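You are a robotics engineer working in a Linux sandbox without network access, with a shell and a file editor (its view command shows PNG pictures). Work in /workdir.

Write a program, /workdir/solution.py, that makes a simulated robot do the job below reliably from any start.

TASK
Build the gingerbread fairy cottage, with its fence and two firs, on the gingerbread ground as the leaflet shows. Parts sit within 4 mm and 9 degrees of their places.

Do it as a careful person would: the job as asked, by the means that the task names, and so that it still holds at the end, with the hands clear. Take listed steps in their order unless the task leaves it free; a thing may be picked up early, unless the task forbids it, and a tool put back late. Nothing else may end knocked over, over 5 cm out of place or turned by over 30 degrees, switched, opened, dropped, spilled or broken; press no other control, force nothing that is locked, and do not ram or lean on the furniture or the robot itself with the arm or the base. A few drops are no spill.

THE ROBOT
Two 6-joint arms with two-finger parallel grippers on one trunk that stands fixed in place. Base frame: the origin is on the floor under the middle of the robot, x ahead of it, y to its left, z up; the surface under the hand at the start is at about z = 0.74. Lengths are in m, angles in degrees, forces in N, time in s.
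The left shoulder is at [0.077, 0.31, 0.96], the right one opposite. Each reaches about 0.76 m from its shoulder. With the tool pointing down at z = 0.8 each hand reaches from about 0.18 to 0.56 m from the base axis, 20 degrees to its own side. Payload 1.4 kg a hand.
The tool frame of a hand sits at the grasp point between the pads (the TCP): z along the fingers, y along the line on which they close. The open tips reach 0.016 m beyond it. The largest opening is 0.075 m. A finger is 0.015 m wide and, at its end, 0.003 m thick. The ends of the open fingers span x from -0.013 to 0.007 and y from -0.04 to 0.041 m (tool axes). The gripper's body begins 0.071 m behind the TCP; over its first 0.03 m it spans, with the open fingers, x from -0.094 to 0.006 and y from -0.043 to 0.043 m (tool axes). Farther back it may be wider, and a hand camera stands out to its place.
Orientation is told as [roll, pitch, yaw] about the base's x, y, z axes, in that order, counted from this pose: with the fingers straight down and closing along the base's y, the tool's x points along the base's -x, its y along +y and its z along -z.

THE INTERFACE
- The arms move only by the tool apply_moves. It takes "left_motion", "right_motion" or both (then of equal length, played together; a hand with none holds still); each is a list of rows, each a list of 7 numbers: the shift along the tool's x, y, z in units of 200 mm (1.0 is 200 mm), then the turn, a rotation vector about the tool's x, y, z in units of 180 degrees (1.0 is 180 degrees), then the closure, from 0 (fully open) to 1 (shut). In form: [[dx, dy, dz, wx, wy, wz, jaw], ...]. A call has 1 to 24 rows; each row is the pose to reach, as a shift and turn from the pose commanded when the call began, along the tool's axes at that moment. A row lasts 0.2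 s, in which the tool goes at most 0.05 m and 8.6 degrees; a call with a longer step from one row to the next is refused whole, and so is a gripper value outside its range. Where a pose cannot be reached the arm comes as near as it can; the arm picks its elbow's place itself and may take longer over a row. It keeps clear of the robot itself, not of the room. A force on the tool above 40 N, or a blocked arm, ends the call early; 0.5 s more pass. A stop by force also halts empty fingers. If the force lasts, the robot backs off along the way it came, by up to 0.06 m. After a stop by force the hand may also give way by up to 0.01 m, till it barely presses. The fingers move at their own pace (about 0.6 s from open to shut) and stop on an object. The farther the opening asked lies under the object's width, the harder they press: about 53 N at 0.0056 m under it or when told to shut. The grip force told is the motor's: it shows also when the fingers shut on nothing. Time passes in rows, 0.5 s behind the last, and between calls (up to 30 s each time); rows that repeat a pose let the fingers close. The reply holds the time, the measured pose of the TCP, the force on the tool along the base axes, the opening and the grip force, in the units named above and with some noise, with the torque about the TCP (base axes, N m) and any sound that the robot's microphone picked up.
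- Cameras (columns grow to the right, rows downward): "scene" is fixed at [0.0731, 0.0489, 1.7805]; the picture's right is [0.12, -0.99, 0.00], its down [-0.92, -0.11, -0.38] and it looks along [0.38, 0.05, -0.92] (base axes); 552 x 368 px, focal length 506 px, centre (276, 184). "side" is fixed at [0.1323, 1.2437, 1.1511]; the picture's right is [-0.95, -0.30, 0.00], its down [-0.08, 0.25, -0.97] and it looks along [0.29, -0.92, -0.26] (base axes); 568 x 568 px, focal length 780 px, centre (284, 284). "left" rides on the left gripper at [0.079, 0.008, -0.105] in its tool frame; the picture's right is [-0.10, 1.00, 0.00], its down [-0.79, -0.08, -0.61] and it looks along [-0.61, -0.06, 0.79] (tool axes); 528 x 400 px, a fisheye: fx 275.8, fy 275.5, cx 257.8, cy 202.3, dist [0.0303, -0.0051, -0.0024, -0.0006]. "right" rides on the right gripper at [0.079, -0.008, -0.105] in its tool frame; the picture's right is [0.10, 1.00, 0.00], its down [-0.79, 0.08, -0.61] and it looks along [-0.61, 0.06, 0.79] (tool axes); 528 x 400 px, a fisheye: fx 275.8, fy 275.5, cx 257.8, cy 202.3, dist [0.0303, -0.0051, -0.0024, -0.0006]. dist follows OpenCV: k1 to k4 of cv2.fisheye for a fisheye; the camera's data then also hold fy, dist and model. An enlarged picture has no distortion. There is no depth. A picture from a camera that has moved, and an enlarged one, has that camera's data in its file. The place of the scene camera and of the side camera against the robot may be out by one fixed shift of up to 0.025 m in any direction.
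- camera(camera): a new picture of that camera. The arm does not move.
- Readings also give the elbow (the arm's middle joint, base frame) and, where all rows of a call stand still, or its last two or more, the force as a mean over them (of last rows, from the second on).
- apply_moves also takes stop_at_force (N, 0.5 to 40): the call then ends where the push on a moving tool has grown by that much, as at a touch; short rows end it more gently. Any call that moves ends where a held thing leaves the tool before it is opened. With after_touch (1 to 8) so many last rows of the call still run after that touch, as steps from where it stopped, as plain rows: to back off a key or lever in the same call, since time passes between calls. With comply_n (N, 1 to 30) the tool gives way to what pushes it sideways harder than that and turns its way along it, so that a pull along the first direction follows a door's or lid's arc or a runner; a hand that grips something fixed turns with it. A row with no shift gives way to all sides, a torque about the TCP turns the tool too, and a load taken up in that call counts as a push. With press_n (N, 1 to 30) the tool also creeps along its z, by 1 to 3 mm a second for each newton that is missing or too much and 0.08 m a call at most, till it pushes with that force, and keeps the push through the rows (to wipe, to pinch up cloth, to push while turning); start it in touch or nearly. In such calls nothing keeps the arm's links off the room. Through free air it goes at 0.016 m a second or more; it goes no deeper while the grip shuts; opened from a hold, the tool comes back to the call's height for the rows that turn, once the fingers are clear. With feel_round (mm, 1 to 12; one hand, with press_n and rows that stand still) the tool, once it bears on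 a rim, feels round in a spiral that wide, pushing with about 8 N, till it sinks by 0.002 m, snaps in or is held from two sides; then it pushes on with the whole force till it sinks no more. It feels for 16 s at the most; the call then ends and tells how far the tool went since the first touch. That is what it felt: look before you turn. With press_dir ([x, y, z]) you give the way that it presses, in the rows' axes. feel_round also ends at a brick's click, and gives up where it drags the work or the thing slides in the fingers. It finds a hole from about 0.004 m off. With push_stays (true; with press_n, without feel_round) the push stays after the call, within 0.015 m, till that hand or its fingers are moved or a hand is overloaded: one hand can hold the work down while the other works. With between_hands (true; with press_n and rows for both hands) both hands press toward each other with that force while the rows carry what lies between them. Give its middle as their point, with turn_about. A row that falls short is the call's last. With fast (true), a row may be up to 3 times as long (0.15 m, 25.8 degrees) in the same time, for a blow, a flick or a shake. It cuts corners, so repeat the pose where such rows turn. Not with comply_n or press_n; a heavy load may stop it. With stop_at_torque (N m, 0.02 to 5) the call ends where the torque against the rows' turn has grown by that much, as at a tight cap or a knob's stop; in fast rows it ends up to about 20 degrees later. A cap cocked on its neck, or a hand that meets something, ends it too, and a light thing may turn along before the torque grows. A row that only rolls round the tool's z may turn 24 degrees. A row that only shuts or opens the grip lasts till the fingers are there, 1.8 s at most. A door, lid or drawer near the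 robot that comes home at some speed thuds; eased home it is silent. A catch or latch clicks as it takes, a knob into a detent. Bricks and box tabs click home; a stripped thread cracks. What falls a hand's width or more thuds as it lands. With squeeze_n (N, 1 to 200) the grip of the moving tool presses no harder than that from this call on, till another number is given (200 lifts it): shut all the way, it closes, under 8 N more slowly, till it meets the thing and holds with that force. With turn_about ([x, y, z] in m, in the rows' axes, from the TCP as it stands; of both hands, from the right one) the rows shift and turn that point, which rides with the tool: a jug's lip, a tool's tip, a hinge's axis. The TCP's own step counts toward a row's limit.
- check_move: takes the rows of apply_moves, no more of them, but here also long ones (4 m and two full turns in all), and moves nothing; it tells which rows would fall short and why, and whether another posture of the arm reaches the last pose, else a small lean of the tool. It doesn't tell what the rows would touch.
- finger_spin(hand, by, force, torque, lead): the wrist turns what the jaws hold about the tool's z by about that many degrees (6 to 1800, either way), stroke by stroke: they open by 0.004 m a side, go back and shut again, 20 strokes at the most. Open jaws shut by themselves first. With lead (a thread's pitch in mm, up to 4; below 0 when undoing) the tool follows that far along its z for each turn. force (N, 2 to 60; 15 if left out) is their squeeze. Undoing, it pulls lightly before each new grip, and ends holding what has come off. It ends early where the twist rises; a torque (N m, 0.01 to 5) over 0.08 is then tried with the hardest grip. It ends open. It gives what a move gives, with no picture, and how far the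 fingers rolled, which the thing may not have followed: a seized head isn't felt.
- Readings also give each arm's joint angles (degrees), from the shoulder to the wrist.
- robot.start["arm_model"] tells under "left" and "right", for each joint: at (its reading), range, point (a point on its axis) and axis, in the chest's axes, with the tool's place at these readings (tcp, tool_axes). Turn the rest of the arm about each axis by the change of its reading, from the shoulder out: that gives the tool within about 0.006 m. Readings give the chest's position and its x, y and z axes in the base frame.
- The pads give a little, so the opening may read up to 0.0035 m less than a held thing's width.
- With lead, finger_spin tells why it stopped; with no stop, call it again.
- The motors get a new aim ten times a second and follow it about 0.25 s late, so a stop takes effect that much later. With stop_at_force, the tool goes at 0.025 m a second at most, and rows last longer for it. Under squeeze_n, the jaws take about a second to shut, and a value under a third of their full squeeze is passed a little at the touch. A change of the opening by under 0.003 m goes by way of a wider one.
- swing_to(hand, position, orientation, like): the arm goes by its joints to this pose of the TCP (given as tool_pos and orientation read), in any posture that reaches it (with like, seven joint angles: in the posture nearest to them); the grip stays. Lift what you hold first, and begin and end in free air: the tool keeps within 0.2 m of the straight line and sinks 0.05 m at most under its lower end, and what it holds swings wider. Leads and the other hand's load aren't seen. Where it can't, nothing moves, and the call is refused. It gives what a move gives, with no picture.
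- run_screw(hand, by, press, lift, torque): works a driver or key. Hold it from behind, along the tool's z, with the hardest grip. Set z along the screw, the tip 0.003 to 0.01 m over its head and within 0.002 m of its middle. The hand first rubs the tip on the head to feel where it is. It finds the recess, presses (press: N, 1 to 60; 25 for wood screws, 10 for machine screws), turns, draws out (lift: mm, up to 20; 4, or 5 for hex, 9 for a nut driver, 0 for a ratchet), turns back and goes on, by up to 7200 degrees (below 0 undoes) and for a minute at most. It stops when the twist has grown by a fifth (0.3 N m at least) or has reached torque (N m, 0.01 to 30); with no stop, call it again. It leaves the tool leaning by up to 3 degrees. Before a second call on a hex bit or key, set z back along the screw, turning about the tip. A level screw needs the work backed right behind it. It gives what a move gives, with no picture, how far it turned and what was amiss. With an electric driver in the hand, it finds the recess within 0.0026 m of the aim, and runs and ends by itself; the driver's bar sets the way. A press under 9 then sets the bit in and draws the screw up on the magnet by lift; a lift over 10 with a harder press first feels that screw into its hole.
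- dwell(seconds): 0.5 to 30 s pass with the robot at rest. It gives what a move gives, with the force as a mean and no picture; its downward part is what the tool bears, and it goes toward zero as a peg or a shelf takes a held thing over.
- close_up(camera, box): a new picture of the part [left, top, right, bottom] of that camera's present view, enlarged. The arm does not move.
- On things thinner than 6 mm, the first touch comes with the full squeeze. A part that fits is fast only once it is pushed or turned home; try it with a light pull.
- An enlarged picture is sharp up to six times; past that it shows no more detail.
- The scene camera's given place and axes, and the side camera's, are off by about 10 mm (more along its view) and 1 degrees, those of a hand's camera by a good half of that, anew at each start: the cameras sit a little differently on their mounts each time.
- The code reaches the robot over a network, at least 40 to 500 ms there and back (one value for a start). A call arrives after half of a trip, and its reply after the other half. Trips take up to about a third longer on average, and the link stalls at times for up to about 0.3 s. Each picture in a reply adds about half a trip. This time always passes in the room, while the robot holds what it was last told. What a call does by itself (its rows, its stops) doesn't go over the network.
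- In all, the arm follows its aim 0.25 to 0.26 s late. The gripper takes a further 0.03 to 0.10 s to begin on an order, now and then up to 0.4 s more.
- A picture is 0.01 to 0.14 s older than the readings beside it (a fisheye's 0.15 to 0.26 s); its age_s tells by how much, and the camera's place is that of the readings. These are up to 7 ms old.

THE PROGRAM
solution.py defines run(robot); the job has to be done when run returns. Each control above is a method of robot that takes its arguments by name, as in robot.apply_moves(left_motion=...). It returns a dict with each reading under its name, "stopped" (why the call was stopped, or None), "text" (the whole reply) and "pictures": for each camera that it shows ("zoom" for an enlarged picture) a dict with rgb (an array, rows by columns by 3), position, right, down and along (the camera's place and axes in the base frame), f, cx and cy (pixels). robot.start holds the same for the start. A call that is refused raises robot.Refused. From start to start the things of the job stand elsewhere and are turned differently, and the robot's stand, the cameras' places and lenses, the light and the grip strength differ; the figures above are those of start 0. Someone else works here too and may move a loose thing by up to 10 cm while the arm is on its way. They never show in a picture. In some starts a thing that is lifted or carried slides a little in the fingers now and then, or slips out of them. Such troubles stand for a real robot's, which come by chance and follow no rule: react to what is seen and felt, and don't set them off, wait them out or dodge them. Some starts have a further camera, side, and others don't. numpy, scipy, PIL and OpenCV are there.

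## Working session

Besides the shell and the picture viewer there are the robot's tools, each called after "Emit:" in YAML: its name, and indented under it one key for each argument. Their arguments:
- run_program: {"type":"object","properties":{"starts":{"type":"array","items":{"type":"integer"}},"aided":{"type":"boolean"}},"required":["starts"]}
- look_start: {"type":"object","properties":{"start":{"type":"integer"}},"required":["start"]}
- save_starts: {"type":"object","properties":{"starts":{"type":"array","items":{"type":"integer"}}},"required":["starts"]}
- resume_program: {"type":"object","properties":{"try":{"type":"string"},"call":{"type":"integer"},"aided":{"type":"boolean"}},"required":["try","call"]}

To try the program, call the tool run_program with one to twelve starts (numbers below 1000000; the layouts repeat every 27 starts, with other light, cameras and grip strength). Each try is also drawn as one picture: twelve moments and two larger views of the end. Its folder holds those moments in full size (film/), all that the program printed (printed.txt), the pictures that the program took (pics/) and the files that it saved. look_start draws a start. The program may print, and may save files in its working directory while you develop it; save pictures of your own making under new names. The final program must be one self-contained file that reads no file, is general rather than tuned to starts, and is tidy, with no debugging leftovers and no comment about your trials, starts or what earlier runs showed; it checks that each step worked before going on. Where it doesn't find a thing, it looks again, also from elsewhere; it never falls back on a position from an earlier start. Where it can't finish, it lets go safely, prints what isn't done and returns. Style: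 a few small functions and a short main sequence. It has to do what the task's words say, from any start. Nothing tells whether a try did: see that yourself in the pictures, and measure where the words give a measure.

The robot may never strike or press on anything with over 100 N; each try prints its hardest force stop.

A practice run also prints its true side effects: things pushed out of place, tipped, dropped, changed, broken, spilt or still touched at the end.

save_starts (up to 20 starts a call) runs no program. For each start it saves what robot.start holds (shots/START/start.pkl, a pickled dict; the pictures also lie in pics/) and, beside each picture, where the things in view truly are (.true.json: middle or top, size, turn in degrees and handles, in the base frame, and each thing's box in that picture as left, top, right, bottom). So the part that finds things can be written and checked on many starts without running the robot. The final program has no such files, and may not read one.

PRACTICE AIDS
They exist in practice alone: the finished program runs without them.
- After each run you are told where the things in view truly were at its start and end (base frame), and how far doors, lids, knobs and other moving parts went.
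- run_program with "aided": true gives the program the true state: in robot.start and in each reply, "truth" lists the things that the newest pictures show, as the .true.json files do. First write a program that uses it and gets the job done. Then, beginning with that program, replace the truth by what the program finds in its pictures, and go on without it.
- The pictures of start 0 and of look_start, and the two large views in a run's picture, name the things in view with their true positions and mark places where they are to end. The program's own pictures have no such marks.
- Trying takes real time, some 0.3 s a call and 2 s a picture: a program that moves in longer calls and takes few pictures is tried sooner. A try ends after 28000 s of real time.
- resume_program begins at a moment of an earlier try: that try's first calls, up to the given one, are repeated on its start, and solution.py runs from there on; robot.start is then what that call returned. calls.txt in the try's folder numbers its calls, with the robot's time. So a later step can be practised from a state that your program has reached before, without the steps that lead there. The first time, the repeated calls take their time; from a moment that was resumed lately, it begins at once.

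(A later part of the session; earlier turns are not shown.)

```bash
cd /workdir && cat src/40_arm.py src/60_look.py src/65_find.py
```

```text
# ---------------------------------------------------------------- the arms

LIMITS = np.array([[-148, 173], [-88, 118], [34, 175], [-88, 88], [2, 178], [-118, 118]])
UPPER_ARM, FOREARM, KINK = 264, np.hypot(245, 60), np.arctan2(60, 245)
DOWN = spin(Y, 180)
WIDEST = 75
STICK = np.array([0.6, 1, 1.2, 1, 0.9, 0.9])  # how far each joint's aim has to move before the joint follows
LAG = np.array([0.08, 0.3, 0.1, 0.1, 0.2, 0.12])  # how far a slowly moving joint trails its aim


def chain(side, q):
    """The frames of shoulder, elbow, forearm's end, wrist and tool at the joint angles q."""
    q = np.moveaxis(q, -1, 0)
    shoulder = shift(60, 300 * side, 960) @ spin(Z, -side * q[0]) @ shift(20) @ spin(Y, q[1])
    elbow = shoulder @ shift(z=UPPER_ARM) @ spin(Y, q[2])
    bend = elbow @ shift(-60, 0, 245) @ spin(Y, q[3])
    wrist = bend @ shift(z=74) @ spin(X, side * (90 - q[4]))
    return shoulder, elbow, bend, wrist, wrist @ spin(Z, -side * q[5]) @ shift(44, 0, 166.5)


def joints(side, T):
    """The joint angles for tool poses; too far a pose gives a straight elbow."""
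    x, y, z = np.moveaxis(put(T, np.array([[-44, 0, -166.5]]))[..., 0, :] - (60, 300 * side, 960), -1, 0)
    turn = np.arctan2(y, x)
    R = spin(Z, -np.degrees(turn)) @ T
    pitch = np.arctan2(R[..., 0, 2], R[..., 2, 2]) % (2 * np.pi)
    lean, roll = np.arcsin(-R[..., 1, 2].clip(-1, 1)), np.arctan2(R[..., 1, 0], R[..., 1, 1])
    out, up = np.hypot(x, y) - 20 - 74 * np.sin(pitch), z - 74 * np.cos(pitch)
    fold = np.arccos(((out ** 2 + up ** 2 - UPPER_ARM ** 2 - FOREARM ** 2) / (2 * UPPER_ARM * FOREARM)).clip(-1, 1))
    lift = np.arctan2(out, up) - np.arctan2(FOREARM * np.sin(fold), UPPER_ARM + FOREARM * np.cos(fold))
    angles = -side * turn, lift, fold + KINK, pitch - lift - fold - KINK, np.pi / 2 - side * lean, -side * roll
    return np.degrees(np.stack(angles, -1))


def ease(q):
    """How many degrees the joints keep from their limits."""
    return np.minimum(q - LIMITS[:, 0], LIMITS[:, 1] - q).min(-1)


def box_distance(points, low, high):
    return np.maximum(np.subtract(low, points), points - high).max(-1)


class Hand:
    """The shape of a gripper with its camera, in the tool's frame."""
    middle, radius, covers = np.array([0, 0, -95]), 135, ()
    corners = np.r_[grid((-97, 7), (-45, 45), (-69, -100)), grid((65, 110), (-25, 25), (-95, -150)),
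                    grid((-76, -12), (-32, 32), (-205,))]

    def __init__(self, opening):
        self.opening = opening
        self.tips = grid((-7, 7), (-opening / 2 - 3, opening / 2 + 3), (16,))

    def distance(self, points):
        x, y, z = np.moveaxis(points, -1, 0)
        side, back = np.abs(y) - self.opening / 2, np.interp(z, (-62, -47, -26, 16), (-95, -65, -41, -7))
        finger = np.max([x - 7, 0.75 * (back - x), z - 16, -71 - z, -side, side - 3 - 0.15 * (16 - z)], 0)
        motor = np.max([np.hypot(x + 44, y) - 32, z + 100, -205 - z], 0)
        boxes = [box_distance(points, *ends) for ends in (((-97, -45, -100), (7, 45, -69)),
                 ((65, -25, -150), (110, 25, -95)), ((-44, -15, -145), (65, 15, -120)))]
        return np.min([finger, motor, *boxes], 0)

    def cloud(self):
        points = grid(np.arange(-97, 112, 8), np.arange(-56, 57, 8), np.arange(-200, 17, 8))
        fingers = grid((-6, 6), (-self.opening / 2 - 2, self.opening / 2 + 2), np.arange(16, -40, -5))
        return np.r_[points[np.abs(self.distance(points) + 3) < 4], self.tips, fingers]


@functools.cache
def hand(opening):
    return Hand(opening)


def camera_pose(picture):
    T = pose(np.multiply(picture["position"], 1000))
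    T[:3, :3] = Rotation.from_matrix(np.transpose([picture[k] for k in ("right", "down", "along")])).as_matrix()
    return T


class Arm:
    """One arm. q is what its motors read and aim is what they were last told; T is where the tool truly is."""

    def __init__(self, robot, name):
        self.robot, self.name, self.side = robot, name, 1 if name == "left" else -1
        self.offset, self.base = np.zeros(6), np.eye(4)
        self.load = self.grasp = None
        self.bound = np.zeros((0, 4, 4))  # poses of the tool that it is about to take
        self.read(robot.start)
        self.aim, self.opening = self.q, self.width
        self.lens = robot.start["pictures"][name]
        self.mount = self.told_mount = inv(self.T) @ camera_pose(self.lens)

    def told(self, q):
        return chain(self.side, q)[-1]

    def tool(self, q):
        return self.base @ self.told(q + self.offset)

    def solve(self, T):
        return joints(self.side, inv(self.base) @ T) - self.offset

    @property
    def T(self):
        return self.tool(self.q)

    @property
    def hand(self):
        return hand(round(max(self.opening, self.width)))

    @property
    def grip(self):
        return Grip(self.load.shape, self.grasp, max(self.width + 1, 7), gap=6)

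    def balls(self, q):
        """The middles of balls of 50 mm radius that cover the links."""
        _, elbow, bend, wrist, _ = (self.base @ link for link in chain(self.side, q + self.offset))
        return np.concatenate([put(elbow, np.array([[0, 0, -90], [0, 0, 0], [-60, 0, 70], [-60, 0, 150]])),
                               put(bend, np.array([[0, 0, 0], [-60, 0, 74]])), put(wrist, np.zeros((1, 3)))], -2)

    def call(self, control, **arguments):
        try:
            return getattr(self.robot, control)(**arguments)
        except self.robot.Refused as refusal:
            raise Trouble(f"the {self.name} arm refused: {refusal}") from refusal

    def read(self, reply):
        told = pose(np.multiply(reply[self.name + "_tool_pos"], 1000))
        told[:3, :3] = Rotation.from_euler("xyz", reply[self.name + "_orientation"], degrees=True).as_matrix()
        self.note(told @ DOWN)
        self.width, self.squeeze = reply[self.name + "_width"] * 1000, reply[self.name + "_finger_force"]

    def note(self, told):
        self.q = joints(self.side, told)
        if self.load:
            self.load.T = self.T @ inv(self.grasp)

    def anchor(self):
        """Tells the arm to stay where it is, so that its aim is known."""
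        self.aim, T = self.q, self.told(self.q)
        angles = Rotation.from_matrix((T @ inv(DOWN))[:3, :3]).as_euler("xyz", degrees=True)
        self.read(self.call("swing_to", hand=self.name, position=(T[:3, 3] / 1000).tolist(), orientation=angles.tolist()))

    def effort(self, path):
        """How much of a row each step from the present aim along the joint angles takes at full pace."""
        path = np.r_[[self.aim], path]
        T = self.told(path)
        steps = gap(T[:-1], T[1:])
        return np.max([norm(steps[:, :3]) / 46, norm(steps[:, 3:]) / 8, np.abs(np.diff(path, axis=0)).max(1) / 12], 0)

    def play(self, path, **options):
        """Plays joint angles, one set to a row unless the step is too long."""
        path = np.concatenate([np.linspace(a, b, int(0.96 * rows) + 2)[1:] for a, b, rows in zip([self.aim, *path], path, self.effort(path))])
        for part in np.array_split(path, -(-len(path) // 24)):
            steps = gap(self.told(self.aim), self.told(part)) / (200, 200, 200, 180, 180, 180)
            rows = np.c_[steps, np.full(len(steps), np.clip(1 - self.opening / WIDEST, 0, 1))]
            reply = self.call("apply_moves", **{self.name + "_motion": rows.tolist()}, **options)
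            self.aim = part[-1]
            self.read(reply)
            halted = reply["stopped"] or next((key for key in reply if "out of reach" in key), None)
            if halted:
                self.read(self.call("dwell", seconds=2))
                self.anchor()
            if self.load and self.squeeze < 1:
                lost, self.load = self.load, None
                raise Trouble(f"the {lost.shape.name} slipped out of the {self.name} hand")
            if halted:
                raise Trouble(f"the {self.name} arm was stopped: {halted}")

    def follow(self, path, pace=1.0, rest=0):
        """Goes along close-set joint angles, starting and ending gently."""
        marks = np.r_[0, np.cumsum(self.effort(path) + 1e-9)]
        rows = np.cumsum([0.5] + [1] * int(marks[-1] / pace) + [0.5] + [0] * rest)
        self.play(np.transpose([np.interp(rows / rows[-1] * marks[-1], marks, column) for column in np.r_[[self.aim], path].T]))

    def slide(self, T, pace=0.6, rest=0):
        """Takes the tool straight to the pose, or as far as the joints allow."""
        start = self.tool(self.aim)
        path = self.solve(start @ nudge(np.linspace(0, gap(start, T), 12)))
        possible = np.logical_and.accumulate(ease(path) >= min(ease(self.aim) - 0.1, 0))
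        self.follow(path[possible], pace, rest)
        if not possible.all():
            raise Trouble(f"the {self.name} arm is at the end of its reach")

    def stroke(self, start, end, beyond, trim):
        """Goes slowly from start to end and some mm beyond, so that every joint arrives with its friction taken up.

        trim is added to the joints' aim. Gives how far beyond the end the tool got, and the joints' miss apart from that.
        """
        way = unit(end[:3, 3] - start[:3, 3])
        first, last, far = self.solve(np.array([start, end, pose(way * beyond) @ end]))
        sense = np.where(last - first > -0.02, 1, -1)
        first -= sense * np.maximum(0, STICK - 0.6 * np.abs(last - first))
        self.play(np.r_[[first], np.linspace(first, last, 8), np.linspace(last, far, 4)[1:]] + sense * LAG + trim)
        passed = way @ (self.T - end)[:3, 3]
        return passed, self.solve(pose(way * passed) @ end) - self.q

    def jaws(self, opening, rows=1):
        self.opening = opening
        self.play([self.aim] * rows)

    def clasp(self, width, give):
        """Shuts the fingers slowly to give mm under the width, and further only if they do not press, for the parts crush.

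        Tells if they hold something. Where a part yields under them, the call ends early and is repeated.
        """
        for opening in width - np.arange(give, 3.7, 0.45):
            self.opening = opening
            for _ in range(3):
                with contextlib.suppress(Trouble):
                    self.play([self.aim] * 10, squeeze_n=7)
                    break
            if self.squeeze > 2:
                return self.width < width + 3
            self.jaws(width + 4)
        return False

    def photo(self, target, radius):
        """An enlarged picture of a ball of space."""
        x, y, z = put(inv(self.T @ self.mount), target[None])[0]
        size = np.array(self.lens["rgb"].shape[1::-1])
        spot = self.lens["f"] * np.arctan2(np.hypot(x, y), z) * unit(np.array([x, y])) + (self.lens["cx"], self.lens["cy"])
        half = np.clip(self.lens["f"] * np.arctan2(radius, norm(np.array([x, y, z]))), 40, 190)
        spot = spot.clip(half, size - half)
        box = np.r_[spot - half, spot + half].round().tolist()
        picture = self.call("close_up", camera=self.name, box=box)["pictures"]["zoom"]
        self.note(camera_pose(picture) @ inv(self.told_mount))
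        return picture
# ---------------------------------------------------------------- looking

def snap(room, arm, target, radius):
    picture = arm.photo(target, radius)
    return View(picture, arm.T @ arm.mount, target, [(hand(round(each.width)), each.T) for each in room.arms], DENTED if room.handled else COLOURS)


def rows_between(q, others):
    """Roughly how many rows the way between postures takes."""
    return np.abs((others - q) / (5, 5, 6, 8, 8, 8)).max(-1)


def free_stands(room, arm, target, near, far, count=120):
    """Postures that see the target and are clear of everything, the nearest first, with the camera's places."""
    for farther in 1, 1.4, 2:
        q, eyes = room.stands(arm, target, near, far * farther)
        order = np.argsort(rows_between(arm.q, q) + RANDOM.exponential(12, len(q)))[:round(count * farther ** 2)]
        order = order[room.clearance(arm, q[order], room.obstacles(arm)) > 25] if len(q) else order
        if len(order):
            return q[order], eyes[order]
    raise Trouble(f"the {arm.name} camera finds no place to look from")


def overlook(room, arm, target, radius, heading):
    """A picture of a patch of the table, steeply from above and as nearly as can be along the heading."""
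    q, eyes = free_stands(room, arm, target, 1.5 * radius, 2.3 * radius, 300)
    astray = np.degrees(np.arccos(unit(eyes - target) @ (spin(Z, heading) @ spin(Y, -35))[:3, 2]))
    room.travel(arm, q[np.argmax(norm(eyes - target) / radius * 20 - astray - rows_between(arm.q, q) / 3)], rest=1)
    return snap(room, arm, target, radius)


def vantage(room, arm, parts, target, radius, eyes_before=()):
    """Moves the camera to where it tells most about the parts, beyond what earlier pictures tell."""
    q, eyes = free_stands(room, arm, target, max(170, 2.2 * radius), max(330, 3.5 * radius), 200)
    other = room.other(arm)
    blockers = room.blockers(but=parts) + [(part.shape, part.T) for part in parts] + [(other.hand, other.T)]
    told = np.array([[insight(part.shape, part.T, eye, blockers, target, radius) for part in parts] for eye in [*eyes_before, *thin(eyes, 45)]])
    merit = np.linalg.slogdet(0.3 * np.eye(6) + told[:len(eyes_before)].sum(0) + told[len(eyes_before):])[1].sum(1)
    q = thin(q, 45)
    room.travel(arm, q[np.argmax(merit - 0.04 * rows_between(arm.q, q))], rest=1)


def calibrate(room, sightings):
    """Finds the ground's pose, and each arm's joint offsets, camera mount and base, that explain the sightings."""
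    first = room.ground.T
    usual = np.r_[0, 0.6, np.zeros(14), -0.55, 0]
    leeway = np.r_[0.7, 0.5, 0.6, 4, 3, 3.5, 5, 5, 9, 0.5, 0.5, 0.5, 20, 10, 5, 0.5, 0.4, 0.1]

    def errors(numbers):
        T = room.ground.T = first @ nudge(numbers[36:])
        rows = [numbers[:36], [(T[2, 3] - LAWN) / 0.5], T[:2, 2] / 0.002]
        for arm, own in zip(room.arms, usual + leeway * numbers[:36].reshape(2, 18)):
            foot = shift(60, 300 * arm.side, 960)
            arm.offset, arm.mount, arm.base = own[:6], arm.told_mount @ nudge(own[6:12]), foot @ nudge(own[12:]) @ inv(foot)
            rows.append((arm.tool(REST) - arm.told(REST))[:3, 3] / 6)
            if sightings[arm]:
                q, seen = map(np.array, zip(*sightings[arm]))
                rows.append((gap(T, arm.tool(q) @ arm.mount @ seen) / np.repeat([0.7, 0.15], 3)).ravel())
        return np.concatenate(rows)

    errors(least_squares(errors, np.zeros(42), loss="soft_l1", f_scale=2).x)


def glimpse(robot):
    """Roughly where the fixed camera sees the ground; failing that, the middle of the table."""
    middle, picture = np.array([460, 50, LAWN]), robot.camera(camera="scene")["pictures"]["scene"]
    view = View(picture, camera_pose(picture), middle)
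    T, rating, _ = best_pose(GROUND, guesses(view, GROUND, rests(GROUND)), [view])
    return np.r_[T[:2, 3], LAWN] if rating > 0.6 else middle


def sight_ground(room, view, rough):
    """The ground's pose in the camera's frame, or None. rough is how unsure it is, from 0 to 1, or None for anywhere."""
    best, seen = 0.5, None
    for _ in range(3):
        if room.ground.T is None or rough is None:
            poses = guesses(view, GROUND, rests(GROUND))
        else:
            poses = room.ground.T @ nudge(RANDOM.normal(size=(8000, 6)) * (30, 30, 10, 2, 2, 3) * rough)
        for T in seek(GROUND, poses, np.array([6, 6, 10, 2, 2, 3]), [view])[0][:2] if len(poses) and best < 0.65 else ():
            (T,), agreement = fit([(GROUND, T, (30, 30, 30, 6, 6, 6), FIRM)], [view], reaches=(8, 6, 4, 3, 2, 1.5, 1, 1))
            if agreement.min() > best:
                best, seen = agreement.min(), inv(view.T) @ T
    return seen


def learn_arms(room, lead):
    """Finds the ground, and from how it looks in several postures learns where the hands and cameras truly are."""
    sightings = {arm: [] for arm in room.arms}
    for arm in room.arms:
        for look in range(20):
            target = lead + RANDOM.normal(size=3) * (12, 12, 0) * look if room.ground.T is None else room.ground.T[:3, 3]
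            rough = 0.4 if sightings[arm] else 1
            q, _ = free_stands(room, arm, target, 280, 420, 300)
            novelty = np.min([norm((q - old) * (1, 1, 1, 1, 1, 0.6)) for old, _ in sightings[arm] + [(arm.q, 0)]], 0)
            room.travel(arm, q[np.argmax(novelty * bool(look) - rows_between(arm.q, q))], rest=1)
            view = snap(room, arm, target, 160 + 50 * rough)
            seen = sight_ground(room, view, rough)
            if seen is not None:
                sightings[arm].append((arm.q, seen))
                room.ground.T = view.T @ seen if room.ground.T is None else room.ground.T
                calibrate(room, sightings)
                room.fence_off_leaflet()
            if len(sightings[arm]) == 6:
                break
        else:
            raise Trouble("the ground is not to be found")
        room.park(arm)


# ---------------------------------------------------------------- finding and measuring the parts

PATCHES = [(560, 400), (330, 500), (330, 250), (540, -230), (330, -130), (560, -30), (560, 170), (330, -380), (560, -450)]


def masked(room, views, but=()):
    for view in views:
        view.blockers = view.hands + room.blockers(but)
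    return views


def rests(shape, fallen=False):
    """The ways in which a loose thing rests: lying on the table, a board or the lawn, standing in a rack, or as it fell."""
    if shape is GROUND:
        return np.array([shift(z=LAWN)])
    if shape is ROLL:
        poses = [shift(z=z + 6.5) @ UPRIGHT for z in (TABLE, TABLE + 8, LAWN)]
    else:
        poses = [shift(z=z + 3.5) for z in (TABLE, TABLE + 8, LAWN)] + [shift(z=RACKED) @ UPRIGHT] * (0 if shape is ROOF else 4)
    if not fallen:
        return np.array(poses)
    tilted = spin(X, RANDOM.uniform(0, 70, 700) + 90 * (shape is ROLL)) @ spin(Z, RANDOM.uniform(0, 360, 700))
    tilted[:, 2, 3] = RANDOM.choice((TABLE, RACK), 700) - put(tilted, shape.cloud)[..., 2].min(1)
    return np.r_[poses * 70, tilted]


def best_pose(shape, poses, views):
    """The best pose bred from the given ones, with its rating and its agreement."""
    if not len(poses):
        return None, 0, 0
    poses, ratings = seek(shape, poses, np.full(6, 3.0), views)
    (T,), agreement = fit([(shape, poses[0], [4] * 6, FIRM)], views, reaches=(4, 3, 2, 1.5, 1))
    return T, ratings[0], agreement.mean()


def overlaps(room, shape, T):
    """Whether a pose fills the same space as a part that is known."""
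    return any(np.mean(part.shape.distance(put(inv(part.T) @ T, shape.cloud)) < 1) > 0.15 for part in room.known())


def identify(room, arm, wanted, lead, overview):
    """Looks closer at a lead, and notes which of the wanted parts it is. Tells if it is any."""
    rivals = {part.shape: part for part in wanted if part.T is None and part.shape.colour == lead.shape.colour}
    views, radius = [overview], lead.shape.radius + 35
    for least in 0.45, 0.42, 0.38:
        vantage(room, arm, [lead], lead.centre, radius, [view.T[:3, 3] for view in views[-1:]])
        views, results = masked(room, [views[-1], snap(room, arm, lead.centre, radius)]), []
        for shape, part in rivals.items():
            poses = guesses(views[-1], shape, rests(shape, room.handled))
            poses = np.r_[poses[norm(put(poses, shape.middle[None])[:, 0] - lead.centre) < 50], [lead.T] * 20]
            T, rating, agreement = best_pose(shape, poses, views)
            results.append((rating * (not overlaps(room, shape, T)), agreement, part, T))
        rating, agreement, part, T = max(results, key=lambda result: result[0] * result[1])
        if rating * agreement > least and agreement > 0.4:
            room.found(part, T)
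            return True
        if rating < 0.7:
            break
        lead = Part(part.shape, T)
    return False


def follow_leads(room, arm, wanted, overview, least):
    """Looks closer at whatever in the overview resembles a wanted part with at least that rating and agreement."""
    for shape in dict.fromkeys(part.shape for part in wanted):
        mistaken = []
        while any(part.T is None and part.shape is shape for part in wanted) and len(mistaken) < 3:
            overview.blockers = overview.hands + room.blockers() + mistaken
            T, *merits = best_pose(shape, guesses(overview, shape, rests(shape, room.handled)), [overview])
            if np.any(np.less(merits, least)):
                break
            if not identify(room, arm, wanted, Part(shape, T), overview):
                mistaken.append((shape, T))


def search(room, wanted, patches):
    """Looks over the patches of the table, each time round from another side and less choosily, until all are found."""
    for heading, least in (0, (0.8, 0.3)), (60, (0.7, 0.15)), (-60, (0.6, 0)):
        for x, y in patches:
            arm = room.free_arm(y)
            with contextlib.suppress(Trouble):
                follow_leads(room, arm, wanted, overlook(room, arm, np.array([x, y, LAWN]), 200, heading), least)
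            if all(part.T is not None for part in wanted):
                return
    raise Trouble("not to be found: " + ", ".join(part.shape.name for part in wanted if part.T is None))


def level(T):
    """The pose of the ground, made to lie flat on the table."""
    return shift(T[0, 3], T[1, 3], LAWN) @ spin(Z, np.degrees(np.arctan2(T[1, 0], T[0, 0])))


def measure(room, parts, views):
    """Fits the parts, with the ground last, to the views as the last camera sees them. Tells if all agree.

    What agrees poorly is sought anew nearby. The ground has to agree well for that, as its like slots half fit one another.
    """
    poses, views = [level(part.T) if part is room.ground else part.T for part in parts], masked(room, views, but=parts)
    doubts = [(6, 6, 2, 0.12, 0.12, 3) if part is room.ground else (6, 6, 6, 4, 4, 4) for part in parts]
    results = []
    for again in True, False:
        fitted, agreement = fit([(part.shape, T, off, part.squash) for part, T, off in zip(parts, poses, doubts)], views)
        second, best = np.sort(agreement)[:, -2:].T[[0, -1]]
        if min(best) > 0.4 and min(second) > 0.2:
            results.append((agreement.sum(), fitted))
        doubted = np.nonzero((best < [0.62 if part is room.ground else 0.4 for part in parts]) | (second < 0.2))[0]
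        if not (again and len(doubted)):
            break
        for k in doubted:
            spread = (25, 25, 2, 1, 1, 4) if parts[k] is room.ground else (9, 9, 9, 9, 9, 9)
            middle = pose(parts[k].shape.middle)
            about = parts[k].T @ middle @ nudge(RANDOM.normal(size=(20000, 6)) * spread) @ inv(middle)
            poses[k] = seek(parts[k].shape, about, np.full(6, 3.0), views)[0][0]
    for part, T in zip(parts[::-1], max(results, key=lambda result: result[0])[1][::-1]) if results else ():
        room.found(part, T)
    return bool(results)


def scene(room, part):
    """The middle and the radius of a ball that takes in a part over its place, and enough of the ground."""
    lower = 45 * (part.shape is ROLL)
    return (part.centre + put(room.ground.T @ part.place, part.shape.middle[None])[0]) / 2 - lower * Z, part.shape.radius + 46 + lower


def examine(room, arm, parts, views, least=1, wanted=lambda: True):
    """Measures the parts in at least so many views; the arm adds pictures from new places until they show what is wanted."""
    while not (len(views) >= least and measure(room, parts, views) and wanted()):
        if len(views) == least + 2:
            return False
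        target, radius = scene(room, parts[0]) if len(parts) > 1 else (parts[0].centre, parts[0].shape.radius + 23)
        vantage(room, arm, parts, target, radius, [view.T[:3, 3] for view in views])
        views.insert(0, snap(room, arm, target, radius))
    return True


def locate_ground(room):
    """Measures the ground, and looks for it if it has been moved. Gives the views that show it."""
    arm, views = room.free_arm(room.ground.T[1, 3]), []
    if examine(room, arm, [room.ground], views):
        return views
    for heading in 0, 60, -60, 30, -30:
        view = overlook(room, arm, room.ground.T[:3, 3], 240, heading)
        seen = sight_ground(room, view, None)
        if seen is not None:
            room.found(room.ground, view.T @ seen)
            return [view]
    raise Trouble("the ground is not to be found")


def search_again(room, part):
    """Searches for a part that is not where it was, and for the loose ones round it, which may have gone with it."""
    spot = part.centre[:2]
    last = {other: other.T for other in room.known() if other is part or
            not other.built and not room.holder(other) and norm(other.centre[:2] - spot) < 190}
    for other in last:
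        other.T = None
    with contextlib.suppress(Trouble):
        search(room, list(last), sorted([tuple(spot)] + PATCHES, key=lambda patch: norm(patch - spot)))
    missing = [other for other in last if other.T is None]
    for other in missing:
        other.T = last[other]
    if part in missing:
        raise Trouble(f"the {part.shape.name} is not to be found")


def locate(room, part):
    """Measures a part that no hand holds, with the ground if it stands on it. Gives the views that show it."""
    for again in False, True:
        if again:
            search_again(room, part)
        on_ground = norm(part.centre - put(room.ground.T @ part.place, part.shape.middle[None])[0]) < 35
        parts, views = [part] + [room.ground] * bool(on_ground), []
        if examine(room, room.free_arm(part.centre[1]), parts, views, least=len(parts)):
            return views
    raise Trouble(f"the {part.shape.name} cannot be made out")


def marble(room, spot):
    """Points on the marble boards round a spot of the table; they are bluer than the wood, and about as bright."""
    view = overlook(room, room.free_arm(spot[1]), spot, 200, 0)
    points = spot + grid(range(-70, 151, 8), range(-170, 171, 8), (0,))
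    layers = sample(cv2.GaussianBlur(view.layers, (0, 0), 3), view.pixels(put(inv(view.T), points))[None])[0]
    shown = (layers[:, 2] > np.percentile(layers[:, 2], 70) - 0.2) & in_sight(view.T[:3, 3], points, view.hands + room.blockers())
    warmth = layers[shown, :2].sum(1)
    return points[shown][warmth < np.percentile(warmth, 70) - 0.24]


def points_on(parts):
    return np.concatenate([put(part.T, thin(part.shape.cloud, 60)) for part in parts] + [np.zeros((0, 3))])


def survey(room):
    """Finds all the parts, and notes the racks, the boards and how far the table is sure to reach."""
    search(room, room.parts, PATCHES)
    room.fence_off_leaflet()
    everything = points_on([room.ground, *room.parts])[:, :2]
    room.table = everything.min(0), everything.max(0)
    room.racks = points_on(part for part in room.parts if part.shape not in (ROOF, ROLL))
    room.boards = points_on(part for part in room.parts if part.shape in (ROOF, ROLL) and not part.on_table)
    for side in 1, -1:
        with contextlib.suppress(Trouble):
            room.boards = np.r_[room.boards, marble(room, np.array([room.table[0][0] + 90, room.ground.T[1, 3] + 200 * side, TABLE + 8]))]
    room.handled = True
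```

```bash
cd /workdir && cat src/30_vision.py src/25_parts.py
```

```text
# ---------------------------------------------------------------- measuring in pictures

# log(red / green) and log(green / blue) of each material under neutral light, and how far they may stray
COLOURS = dict(ginger=(0.42, 0.42, 0.16), red=(0.73, 0.16, 0.22), fir=(-0.26, 0.48, 0.14), lawn=(-0.1, 0.52, 0.14),
               cocoa=(0.33, 0.18, 0.12), wafer=(0.19, 0.48, 0.11))
DENTED = dict(COLOURS, red=(0.64, 0.19, 0.24), fir=(-0.17, 0.44, 0.18))  # the same once fingers have left their mark
FIRM = np.zeros(3)  # the squash of a thing that no hand has gripped


class View:
    """An undistorted picture with the pose of its camera, and the hands and other things that may hide something."""

    def __init__(self, picture, T, target, hands=(), colours=COLOURS):
        self.T, self.f, self.centre = T, float(picture["f"]), np.float32([picture["cx"], picture["cy"]])
        self.range, self.colours = norm(target - T[:3, 3]), colours
        self.hands = self.blockers = list(hands)
        rgb = cv2.GaussianBlur(np.float32(picture["rgb"]), (0, 0), 0.8)
        red, green, blue = cv2.split(np.log(rgb + 3))
        self.layers = cv2.merge([red - green, green - blue, green / 2, np.log(rgb[..., 2] + 30)])

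    def pixels(self, seen):
        """Where points of the camera's frame show."""
        return self.centre + self.f * seen[..., :2] / np.maximum(seen[..., 2:], 1)


def sample(image, pixels):
    pixels = np.float32(pixels)
    return cv2.remap(image, pixels[..., 0], pixels[..., 1], cv2.INTER_LINEAR)


def likeness(layers, colour):
    """From 0 to 1, how well a colour matches a material."""
    *wanted, leeway = colour
    return 1 / (1 + (norm(layers[..., :2] - np.float32(wanted)) / leeway) ** 4)


def in_sight(eye, points, blockers):
    """Which points no blocker hides. A blocker is a shape with its pose."""
    free = np.ones(len(points), bool)
    for shape, T in blockers:
        local = put(inv(T), np.r_[points, [eye]])
        start, way, length = local[:-1], unit(local[-1] - local[:-1]), norm(local[-1] - local[:-1]) - 35
        nearest = np.einsum("ni,ni->n", shape.middle - start, way)
        near = np.nonzero(free & (norm(start + nearest[:, None] * way - shape.middle) < shape.radius))[0]
        steps = (nearest[near, None] + np.arange(-shape.radius, shape.radius, 5)).clip(3, length[near, None])
        free[near] = shape.distance(start[near, None] + steps[..., None] * way[near, None]).min(1) > -1
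    return free


def features(shape, T, eye, blockers, every=1):
    """The icing and the outlines that show from the eye: (is icing, colour, rows of place, direction, outward).

    Left out are outlines with icing in front of them, and a foot that may stand in a rack.
    """
    local = put(inv(T), eye[None])[0]
    facing = np.einsum("ni,ni->n", shape.icing[:, 2], unit(local - shape.icing[:, 0]))
    groups = [(True, shape.prisms[0].colour, shape.icing[facing > 0.2][::every])]
    beads = shape.icing[facing > -0.02, 0][::every] - local
    for prism, edges in zip(shape.prisms, shape.edges):
        outline = edges[np.einsum("nki,ni->nk", edges[:, 2:], local - edges[:, 0]).prod(1) < 0][::every]
        rays = outline[:, 0] - local
        depth = unit(rays) @ beads.T
        outline = outline[~np.any((norm(beads) ** 2 - depth ** 2 < 2 ** 2) & (depth < norm(rays)[:, None]), 1)]
        groups.append((False, prism.colour, np.concatenate([outline[:, :2], outline[:, 2:].sum(1, keepdims=True)], 1)))
    points = put(T, np.concatenate([rows[:, 0] for _, _, rows in groups]))
    standing = put(T, shape.cloud)[:, 2].max() > LAWN + 25
    free = in_sight(eye, points, blockers) & (points[:, 2] > (RACK + 1) * standing)
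    shares = np.split(free, np.cumsum([len(rows) for _, _, rows in groups]))
    return [(icing, colour, rows[share]) for (icing, colour, rows), share in zip(groups, shares) if share.any()]


def insight(shape, T, eye, blockers, target, radius):
    """What a picture of a ball of space would tell from the eye about a pose, as an information matrix."""
    total, (local, middle) = np.zeros((6, 6)), put(inv(T), np.array([eye, target]))
    for icing, _, rows in features(shape, T, eye, blockers, every=4):
        rows = rows[norm(np.cross(unit(rows[:, 0] - local), middle - local)) < radius]
        across = unit(np.cross(rows[:, 1], local - rows[:, 0]))
        J = np.c_[across, np.cross(rows[:, 0] - shape.middle, across) / shape.radius]
        total += J.T @ J * (1 if icing else 0.4)
    return total * 300 / norm(local - shape.middle)


def trace(view, seen, icing, colour, rows, reach):
    """Seeks each feature across its line, up to reach from where the pose seen from the camera puts it.

    Gives rows of the place on the shape, the line's normal in the picture and the pixel found,
    and how many features lie in the picture at all.
    """
    place = put(seen, rows[:, 0])
    pixel, ahead, outward = (view.pixels(place + step) for step in
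                             (0, rows[:, 1] @ seen[:3, :3].T, rows[:, 2] @ seen[:3, :3].T))
    normal = unit(ahead - pixel) @ np.array([[0, 1], [-1, 0]])
    normal *= np.where(np.einsum("ni,ni->n", normal, outward - pixel) < 0, -1, 1)[:, None]
    shown = np.all((pixel > 4) & (pixel < np.array(view.layers.shape[1::-1]) - 5), 1)
    if not shown.any():
        return np.zeros((0, 7)), 0
    rows, pixel, normal = rows[shown], pixel[shown], normal[shown]
    step = max(0.25 * view.f / np.median(place[:, 2]), 0.4)  # pixels for a quarter of a mm
    span = 8 if icing else 5
    count = round(4 * reach) + span
    offsets = np.arange(-count, count + 1) * step
    profile = sample(view.layers, pixel[:, None] + offsets[:, None] * normal[:, None])
    match = likeness(profile, view.colours[colour])
    before, here, after = np.s_[:, :-2 * span], np.s_[:, span:-span], np.s_[:, 2 * span:]
    if icing:
        bright = gaussian_filter1d(profile[..., 3], 2, axis=1)
        gate = (bright[here] - np.maximum(bright[before], bright[after])) * np.maximum(match[before], match[after]) / 0.3
        strength = bright[here]
    else:
        strength = norm(gaussian_filter1d(profile[..., :3], 1.5, axis=1, order=1))[here]
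        gate = match[before] - match[after] / (1 + (norm(profile[before] - profile[after]) / 0.45) ** 4)
    peak = (strength[:, 1:-1] >= strength[:, :-2]) & (strength[:, 1:-1] > strength[:, 2:]) & (gate[:, 1:-1] > 0.3)
    offsets = offsets[span:-span]
    merit = peak * np.minimum(gate[:, 1:-1], 1) * (2 - np.abs(offsets[1:-1]) / offsets[-1])
    found = np.nonzero(peak.any(1))[0]
    best = merit[found].argmax(1) + 1
    a, b, c = (strength[found, best + k] for k in (-1, 0, 1))
    offset = offsets[best] + step * 0.5 * (a - c) / (a - 2 * b + c)
    return np.c_[rows[found, 0], normal[found], pixel[found] + offset[:, None] * normal[found]], len(rows)


def misses(view, seen, traced):
    """By how many mm the traced features miss, and how that changes with the thing's pose and size and the camera's pose."""
    place, normal = put(seen, traced[:, :3]), traced[:, 3:5]
    miss = np.einsum("ni,ni->n", view.pixels(place) - traced[:, 5:], normal) * place[:, 2] / view.f
    slope = np.c_[normal, -np.einsum("ni,ni->n", normal, place[:, :2]) / place[:, 2]]
    own, point = slope @ unit(seen[:3, :3].T).T, traced[:, :3] * norm(seen[:3, :3].T)
    return miss, np.c_[own, np.radians(np.cross(point, own)), own * point, -slope, -np.radians(np.cross(place, slope))]


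def fit(things, views, reaches=(5, 4, 3, 2, 1.5, 1, 1)):
    """Adjusts things and cameras together until the shapes lie on the pictures; the last camera stays as it is.

    things: for each its shape, its presumed pose, how far that may be off (six numbers, own axes)
    and by what share it may be squashed along each axis. Each picture's blur may shift all outlines a little.
    Gives the poses, and for each thing and view the share of its features that agree.
    """
    shapes, count = [thing[0] for thing in things], len(things)
    poses = presumed = np.array([thing[1] for thing in things] + [view.T for view in views])
    doubts = np.full((len(poses), 9), 1e-4)
    doubts[:count] += [np.r_[off, squash] for _, _, off, squash in things]
    extra = usual = -0.5 * doubts[:, 6:]  # the strain of a thing, the blur of a picture
    doubts[count:-1, :6], doubts[count:, 6] = (1.5, 1.5, 1.5, 0.3, 0.3, 0.3), 0.2
    groups = [(k, count + j, group) for k, shape in enumerate(shapes) for j, view in enumerate(views)
              for group in features(shape, poses[k], view.T[:3, 3], [*zip(shapes, poses), *view.blockers])]

    def seen(k, j):
        return views[j - count], inv(poses[j]) @ poses[k] * np.exp([*extra[k], 0])

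    for reach in reaches:
        traces = [(k, j, not group[0], *trace(*seen(k, j), *group, reach)) for k, j, group in groups]
        for _ in range(3):
            H, g = np.diag(doubts.ravel() ** -2), (np.c_[gap(presumed, poses), extra - usual] / doubts ** 2).ravel()
            agree, shown = np.zeros((count, len(views))), np.full((count, len(views)), 20.0)
            for k, j, outline, traced, number in traces:
                miss, J = misses(*seen(k, j), traced)
                miss, J = miss + outline * extra[j, 0], np.c_[J, np.full(len(J), outline)]
                at, weighted = np.r_[9 * k:9 * k + 9, 9 * j:9 * j + 7], J.T * (2 / (1 + (miss / (0.35 * reach)) ** 2) ** 2)
                H[np.ix_(at, at)] += weighted @ J
                g[at] += weighted @ miss
                agree[k, j - count] += np.sum(np.abs(miss) < 0.6)
                shown[k, j - count] += number
            change = -np.linalg.solve(H, g).reshape(-1, 9)
            poses, extra = poses @ nudge(change[:, :6]), extra + change[:, 6:]
    return poses[:count], agree / shown


# ---------------------------------------------------------------- seeking in pictures

def unexplained(view):
    """A mask of the pixels that no blocker covers."""
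    mask = np.ones(view.layers.shape[:2], np.uint8)
    for shape, T in view.blockers:
        for cover in shape.covers:
            seen = put(inv(view.T) @ T, cover)
            if seen[:, 2].min() > 20:
                cv2.fillPoly(mask, [np.int32(view.pixels(seen))], 0)
    return cv2.erode(mask, np.ones((3, 3), np.uint8))


def hints(view, shape):
    """Maps of a picture for a shape's probes (its material, its second material, icing), and its pixels to the mm."""
    scale = view.f / view.range
    kernel = np.ones((2 * round(2 * scale) + 3,) * 2, np.uint8)
    lines = cv2.morphologyEx(view.layers[..., 3], cv2.MORPH_TOPHAT, kernel)
    maps = [likeness(view.layers, view.colours[prism.colour]) for prism in (shape.prisms[0], shape.prisms[-1])]
    maps[0] = cv2.morphologyEx(maps[0], cv2.MORPH_CLOSE, kernel)
    maps.append((lines / 0.35).clip(0, 1) * maps[0])
    return cv2.merge(maps) * unexplained(view)[..., None], scale


def guesses(view, shape, rests, count=30000):
    """Poses that put a point of the shape on a pixel of its colour; rests are its poses but for place and heading."""
    rows, columns = np.nonzero(hints(view, shape)[0][..., 0] > 0.6)
    if len(rows) < 30:
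        return np.zeros((0, 4, 4))
    rays = lifted((np.c_[columns, rows] - view.centre)[RANDOM.integers(len(rows), size=count)] / view.f, 1) @ view.T[:3, :3].T
    poses = spin(Z, RANDOM.uniform(0, 360, count)) @ RANDOM.choice(rests, count)
    points = put(poses, RANDOM.choice(shape.probes[shape.probes[:, 3] > 0, :3], (count, 1)))[:, 0]
    poses[:, :3, 3] += view.T[:3, 3] + rays * (points[:, 2:] - view.T[2, 3]) / np.minimum(rays[:, 2:], -0.1) - points
    return poses


def rating(shape, poses, views, maps, every):
    """How well the shape's probes, in each of the poses, match the pictures."""
    points, weights = shape.probes[::every, :3], shape.probes[::every, 3:] * every
    total = np.zeros(len(poses))
    for view, image in zip(views, maps):
        for first in range(0, len(poses), 2000):
            seen = np.float32(inv(view.T) @ poses[first:first + 2000])
            seen[np.einsum("ni,ni->n", seen[:, :3, 2], seen[:, :3, 3]) > 0, :, 2] *= -1  # the face towards the camera
            found = sample(image, view.pixels(put(seen, points)))
            total[first:first + 2000] += found.reshape(len(seen), -1) @ weights.ravel()
    return total / len(views)


def seek(shape, poses, spread, views):
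    """The best few poses that can be bred from the given ones, varied by spread along their own axes."""
    sharp = [hints(view, shape) for view in views]
    for blur, rounds in (3, ((7, 1500, 0), (2, 200, 1), (2, 100, 0.6))), (1, ((1, 60, 0.5), (1, 30, 0.3), (1, 6, 0.15))):
        maps = [cv2.GaussianBlur(image, (0, 0), blur * scale) for image, scale in sharp]
        for every, keep, scale in rounds:
            if scale:
                changes = nudge(RANDOM.normal(size=(1500 // len(poses) + 1, len(poses), 6)) * spread * scale)
                poses = np.r_[poses, (poses @ changes).reshape(-1, 4, 4)]
            poses = poses[np.argsort(-rating(shape, poses, views, maps, every))]
            cells = np.round(put(poses, shape.middle[None])[:, 0] / 12)
            _, firsts = np.unique(cells, axis=0, return_index=True)
            poses = poses[np.union1d(np.sort(firsts)[:keep // 2], np.arange(min(keep // 2, len(poses))))]
    return poses, rating(shape, poses, views, maps, 1)


BEAD = 0.5  # height of an icing line's middle over its face
GABLE = mirrored((58, 0), (58, 29.5), (72, 47.6), (78, 64.4), (72.8, 69.5), (66.4, 63.1), (46.9, 82.6), (46.9, 40.6),
                 (37.6, 40.6), (37.6, 84), (35, 94.5), (0, 129.6))
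GABLE_ICING = [[(-32.5, 90), (0, 122.5), (32.5, 90)], scallops(-30, 30, 84, 4, 5)]
HORNS = [(-62.5, 59, 31), (62.5, 59, 31)]  # from a gable's slot to the tip of its hook
DOORWAY_GABLE = Shape("doorway gable", [Prism("ginger", GABLE, [[(15.2, 14.3), (-15.2, 14.3), *arc(0, 46.6, 15.2, 180, 0, 6)]])],
                      GABLE_ICING + [[(18, 11.7), (-18, 11.7), *arc(0, 47, 18, 180, 0, 6), (18, 11.7)]],
                      spans=[(0, 7, 90, 14), (36.5, 23, 0, 43), (-36.5, 23, 0, 43)], necks=HORNS)
WINDOW_GABLE = Shape("window gable", [Prism("ginger", GABLE, [arc(0, 52, 12.7, 360, 30, 11)])],
                     GABLE_ICING + [arc(0, 52, 15, 0, 360, 12)], spans=[(0, 21, 90, 42)], necks=HORNS)
WALL = Shape("wall", [Prism("ginger", mirrored((34, 0), (35.7, 1.7), (35.7, 30.8), (44.7, 30.8), (44.7, 1.7), (46.4, 0), (58, 0), (58, 60)))],
             [frame(0, 33.2, 14, 12.2), [(0, 21), (0, 45.4)], [(-14, 33.2), (14, 33.2)], scallops(-32, 32, 56.7, 4, 5.2)],
             spans=[(x, 30, 90, 60) for x in (-20, 0, 20)])
DOOR = Shape("door", [Prism("red", [(-15, 0), (15, 0), *arc(0, 42.6, 15, 0, 180, 6)])],
             [[(-10.2, 16.5), (10.2, 16.5), *arc(0, 42.9, 10.2, 0, 180, 6), (-10.2, 16.5)]],
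             spans=[(0, 14, 0, 30), (0, 34, 0, 30)], necks=[(0, 29, 30)], step=1.5)
FENCE = Shape("fence", [Prism("ginger", mirrored((45, 0), (45, 39), (36, 50), (27, 39), (18, 50), (9, 39), (0, 50)))],
              [[(x, 15), (x, 41)] for x in range(-36, 37, 18)] + [[(-42, 31.7), (42, 31.7)]],
              spans=[(x, 25, 90, 50) for x in (-18, 0, 18)])
FORK = Shape("forked fir half", [Prism("fir", mirrored((24, 0), (24, 12), *tiers(12), (10.7, 84), (6.6, 84), (4.6, 82), (4.6, 47.4)))],
             snow(12), spans=[(0, 43, 0, 56), (0, 4, 0, 48)], necks=[(0, 61, 38)])
POINT = Shape("pointed fir half", [Prism("fir", mirrored((4.6, 37.2), (4.6, 2), (6.6, 0), *tiers(0), (0, 92)))],
              snow(0) + [scallops(-11, 11, 68.8, 2, 5.2)], spans=[(0, 31, 0, 56), (0, 57, 0, 38)], necks=[(0, 49, 38)])
ROOF = Shape("roof", [Prism("cocoa", frame(0, 0, 46, 60)[:4]), Prism("red", arc(0, 0, 8.8, 0, 345, 23), low=3.5, high=18)],
             lattice(), step=4, faces=(1,))
ROLL = Shape("ridge roll", [Prism("wafer", arc(0, 0, 6.5, 0, 345, 23), low=-60, high=60)], covers=[])
RINGS = [(-55, 65, 61, 6), (-55, -15, 61, 6), (-76, -41, 6, 18), (0, -80, 48, 6), (95, 52, 27, 6), (98, -45, 27, 6)]
GROUND = Shape("ground", [Prism("lawn", [corner for k, (x, y) in enumerate(frame(0, 0, 140, 90)[:4])
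                                         for corner in arc(x, y, 10, 90 * k - 90, 90 * k, 2)], low=-15.5, high=0)],
               [frame(*ring) for ring in RINGS], step=4, faces=(1,),
               covers=[lifted(frame(0, 0, 166, 116) + frame(0, 0, 146, 96), -19)])

# The leaflet: each part, its place on the ground, and how far above that place it first meets something.
UPRIGHT, CROSSWISE = spin(X, 90), spin(Z, 90) @ spin(X, 90)
LEAFLET = [
    [(DOORWAY_GABLE, shift(-55, -15, -12) @ UPRIGHT, 12), (WINDOW_GABLE, shift(-55, 65, -12) @ UPRIGHT, 12)],
    [(WALL, shift(x, 25, 0) @ CROSSWISE, 80) for x in (-96.2, -13.8)],
    [(FENCE, shift(0, -80, -12) @ UPRIGHT, 12), (DOOR, shift(-76, -41, -12) @ CROSSWISE, 12)],
    [(ROOF, shift(-55 + 36 * side, 25, 86.8) @ spin(Y, 45 * side), 10) for side in (-1, 1)],
    [(ROLL, shift(-55, 25, 125) @ UPRIGHT, 12)],
    [(FORK, shift(x, y, -12) @ UPRIGHT, 12) for x, y, _, _ in RINGS[4:]],
    [(POINT, shift(x, y, 0) @ CROSSWISE, 72) for x, y, _, _ in RINGS[4:]]]
```

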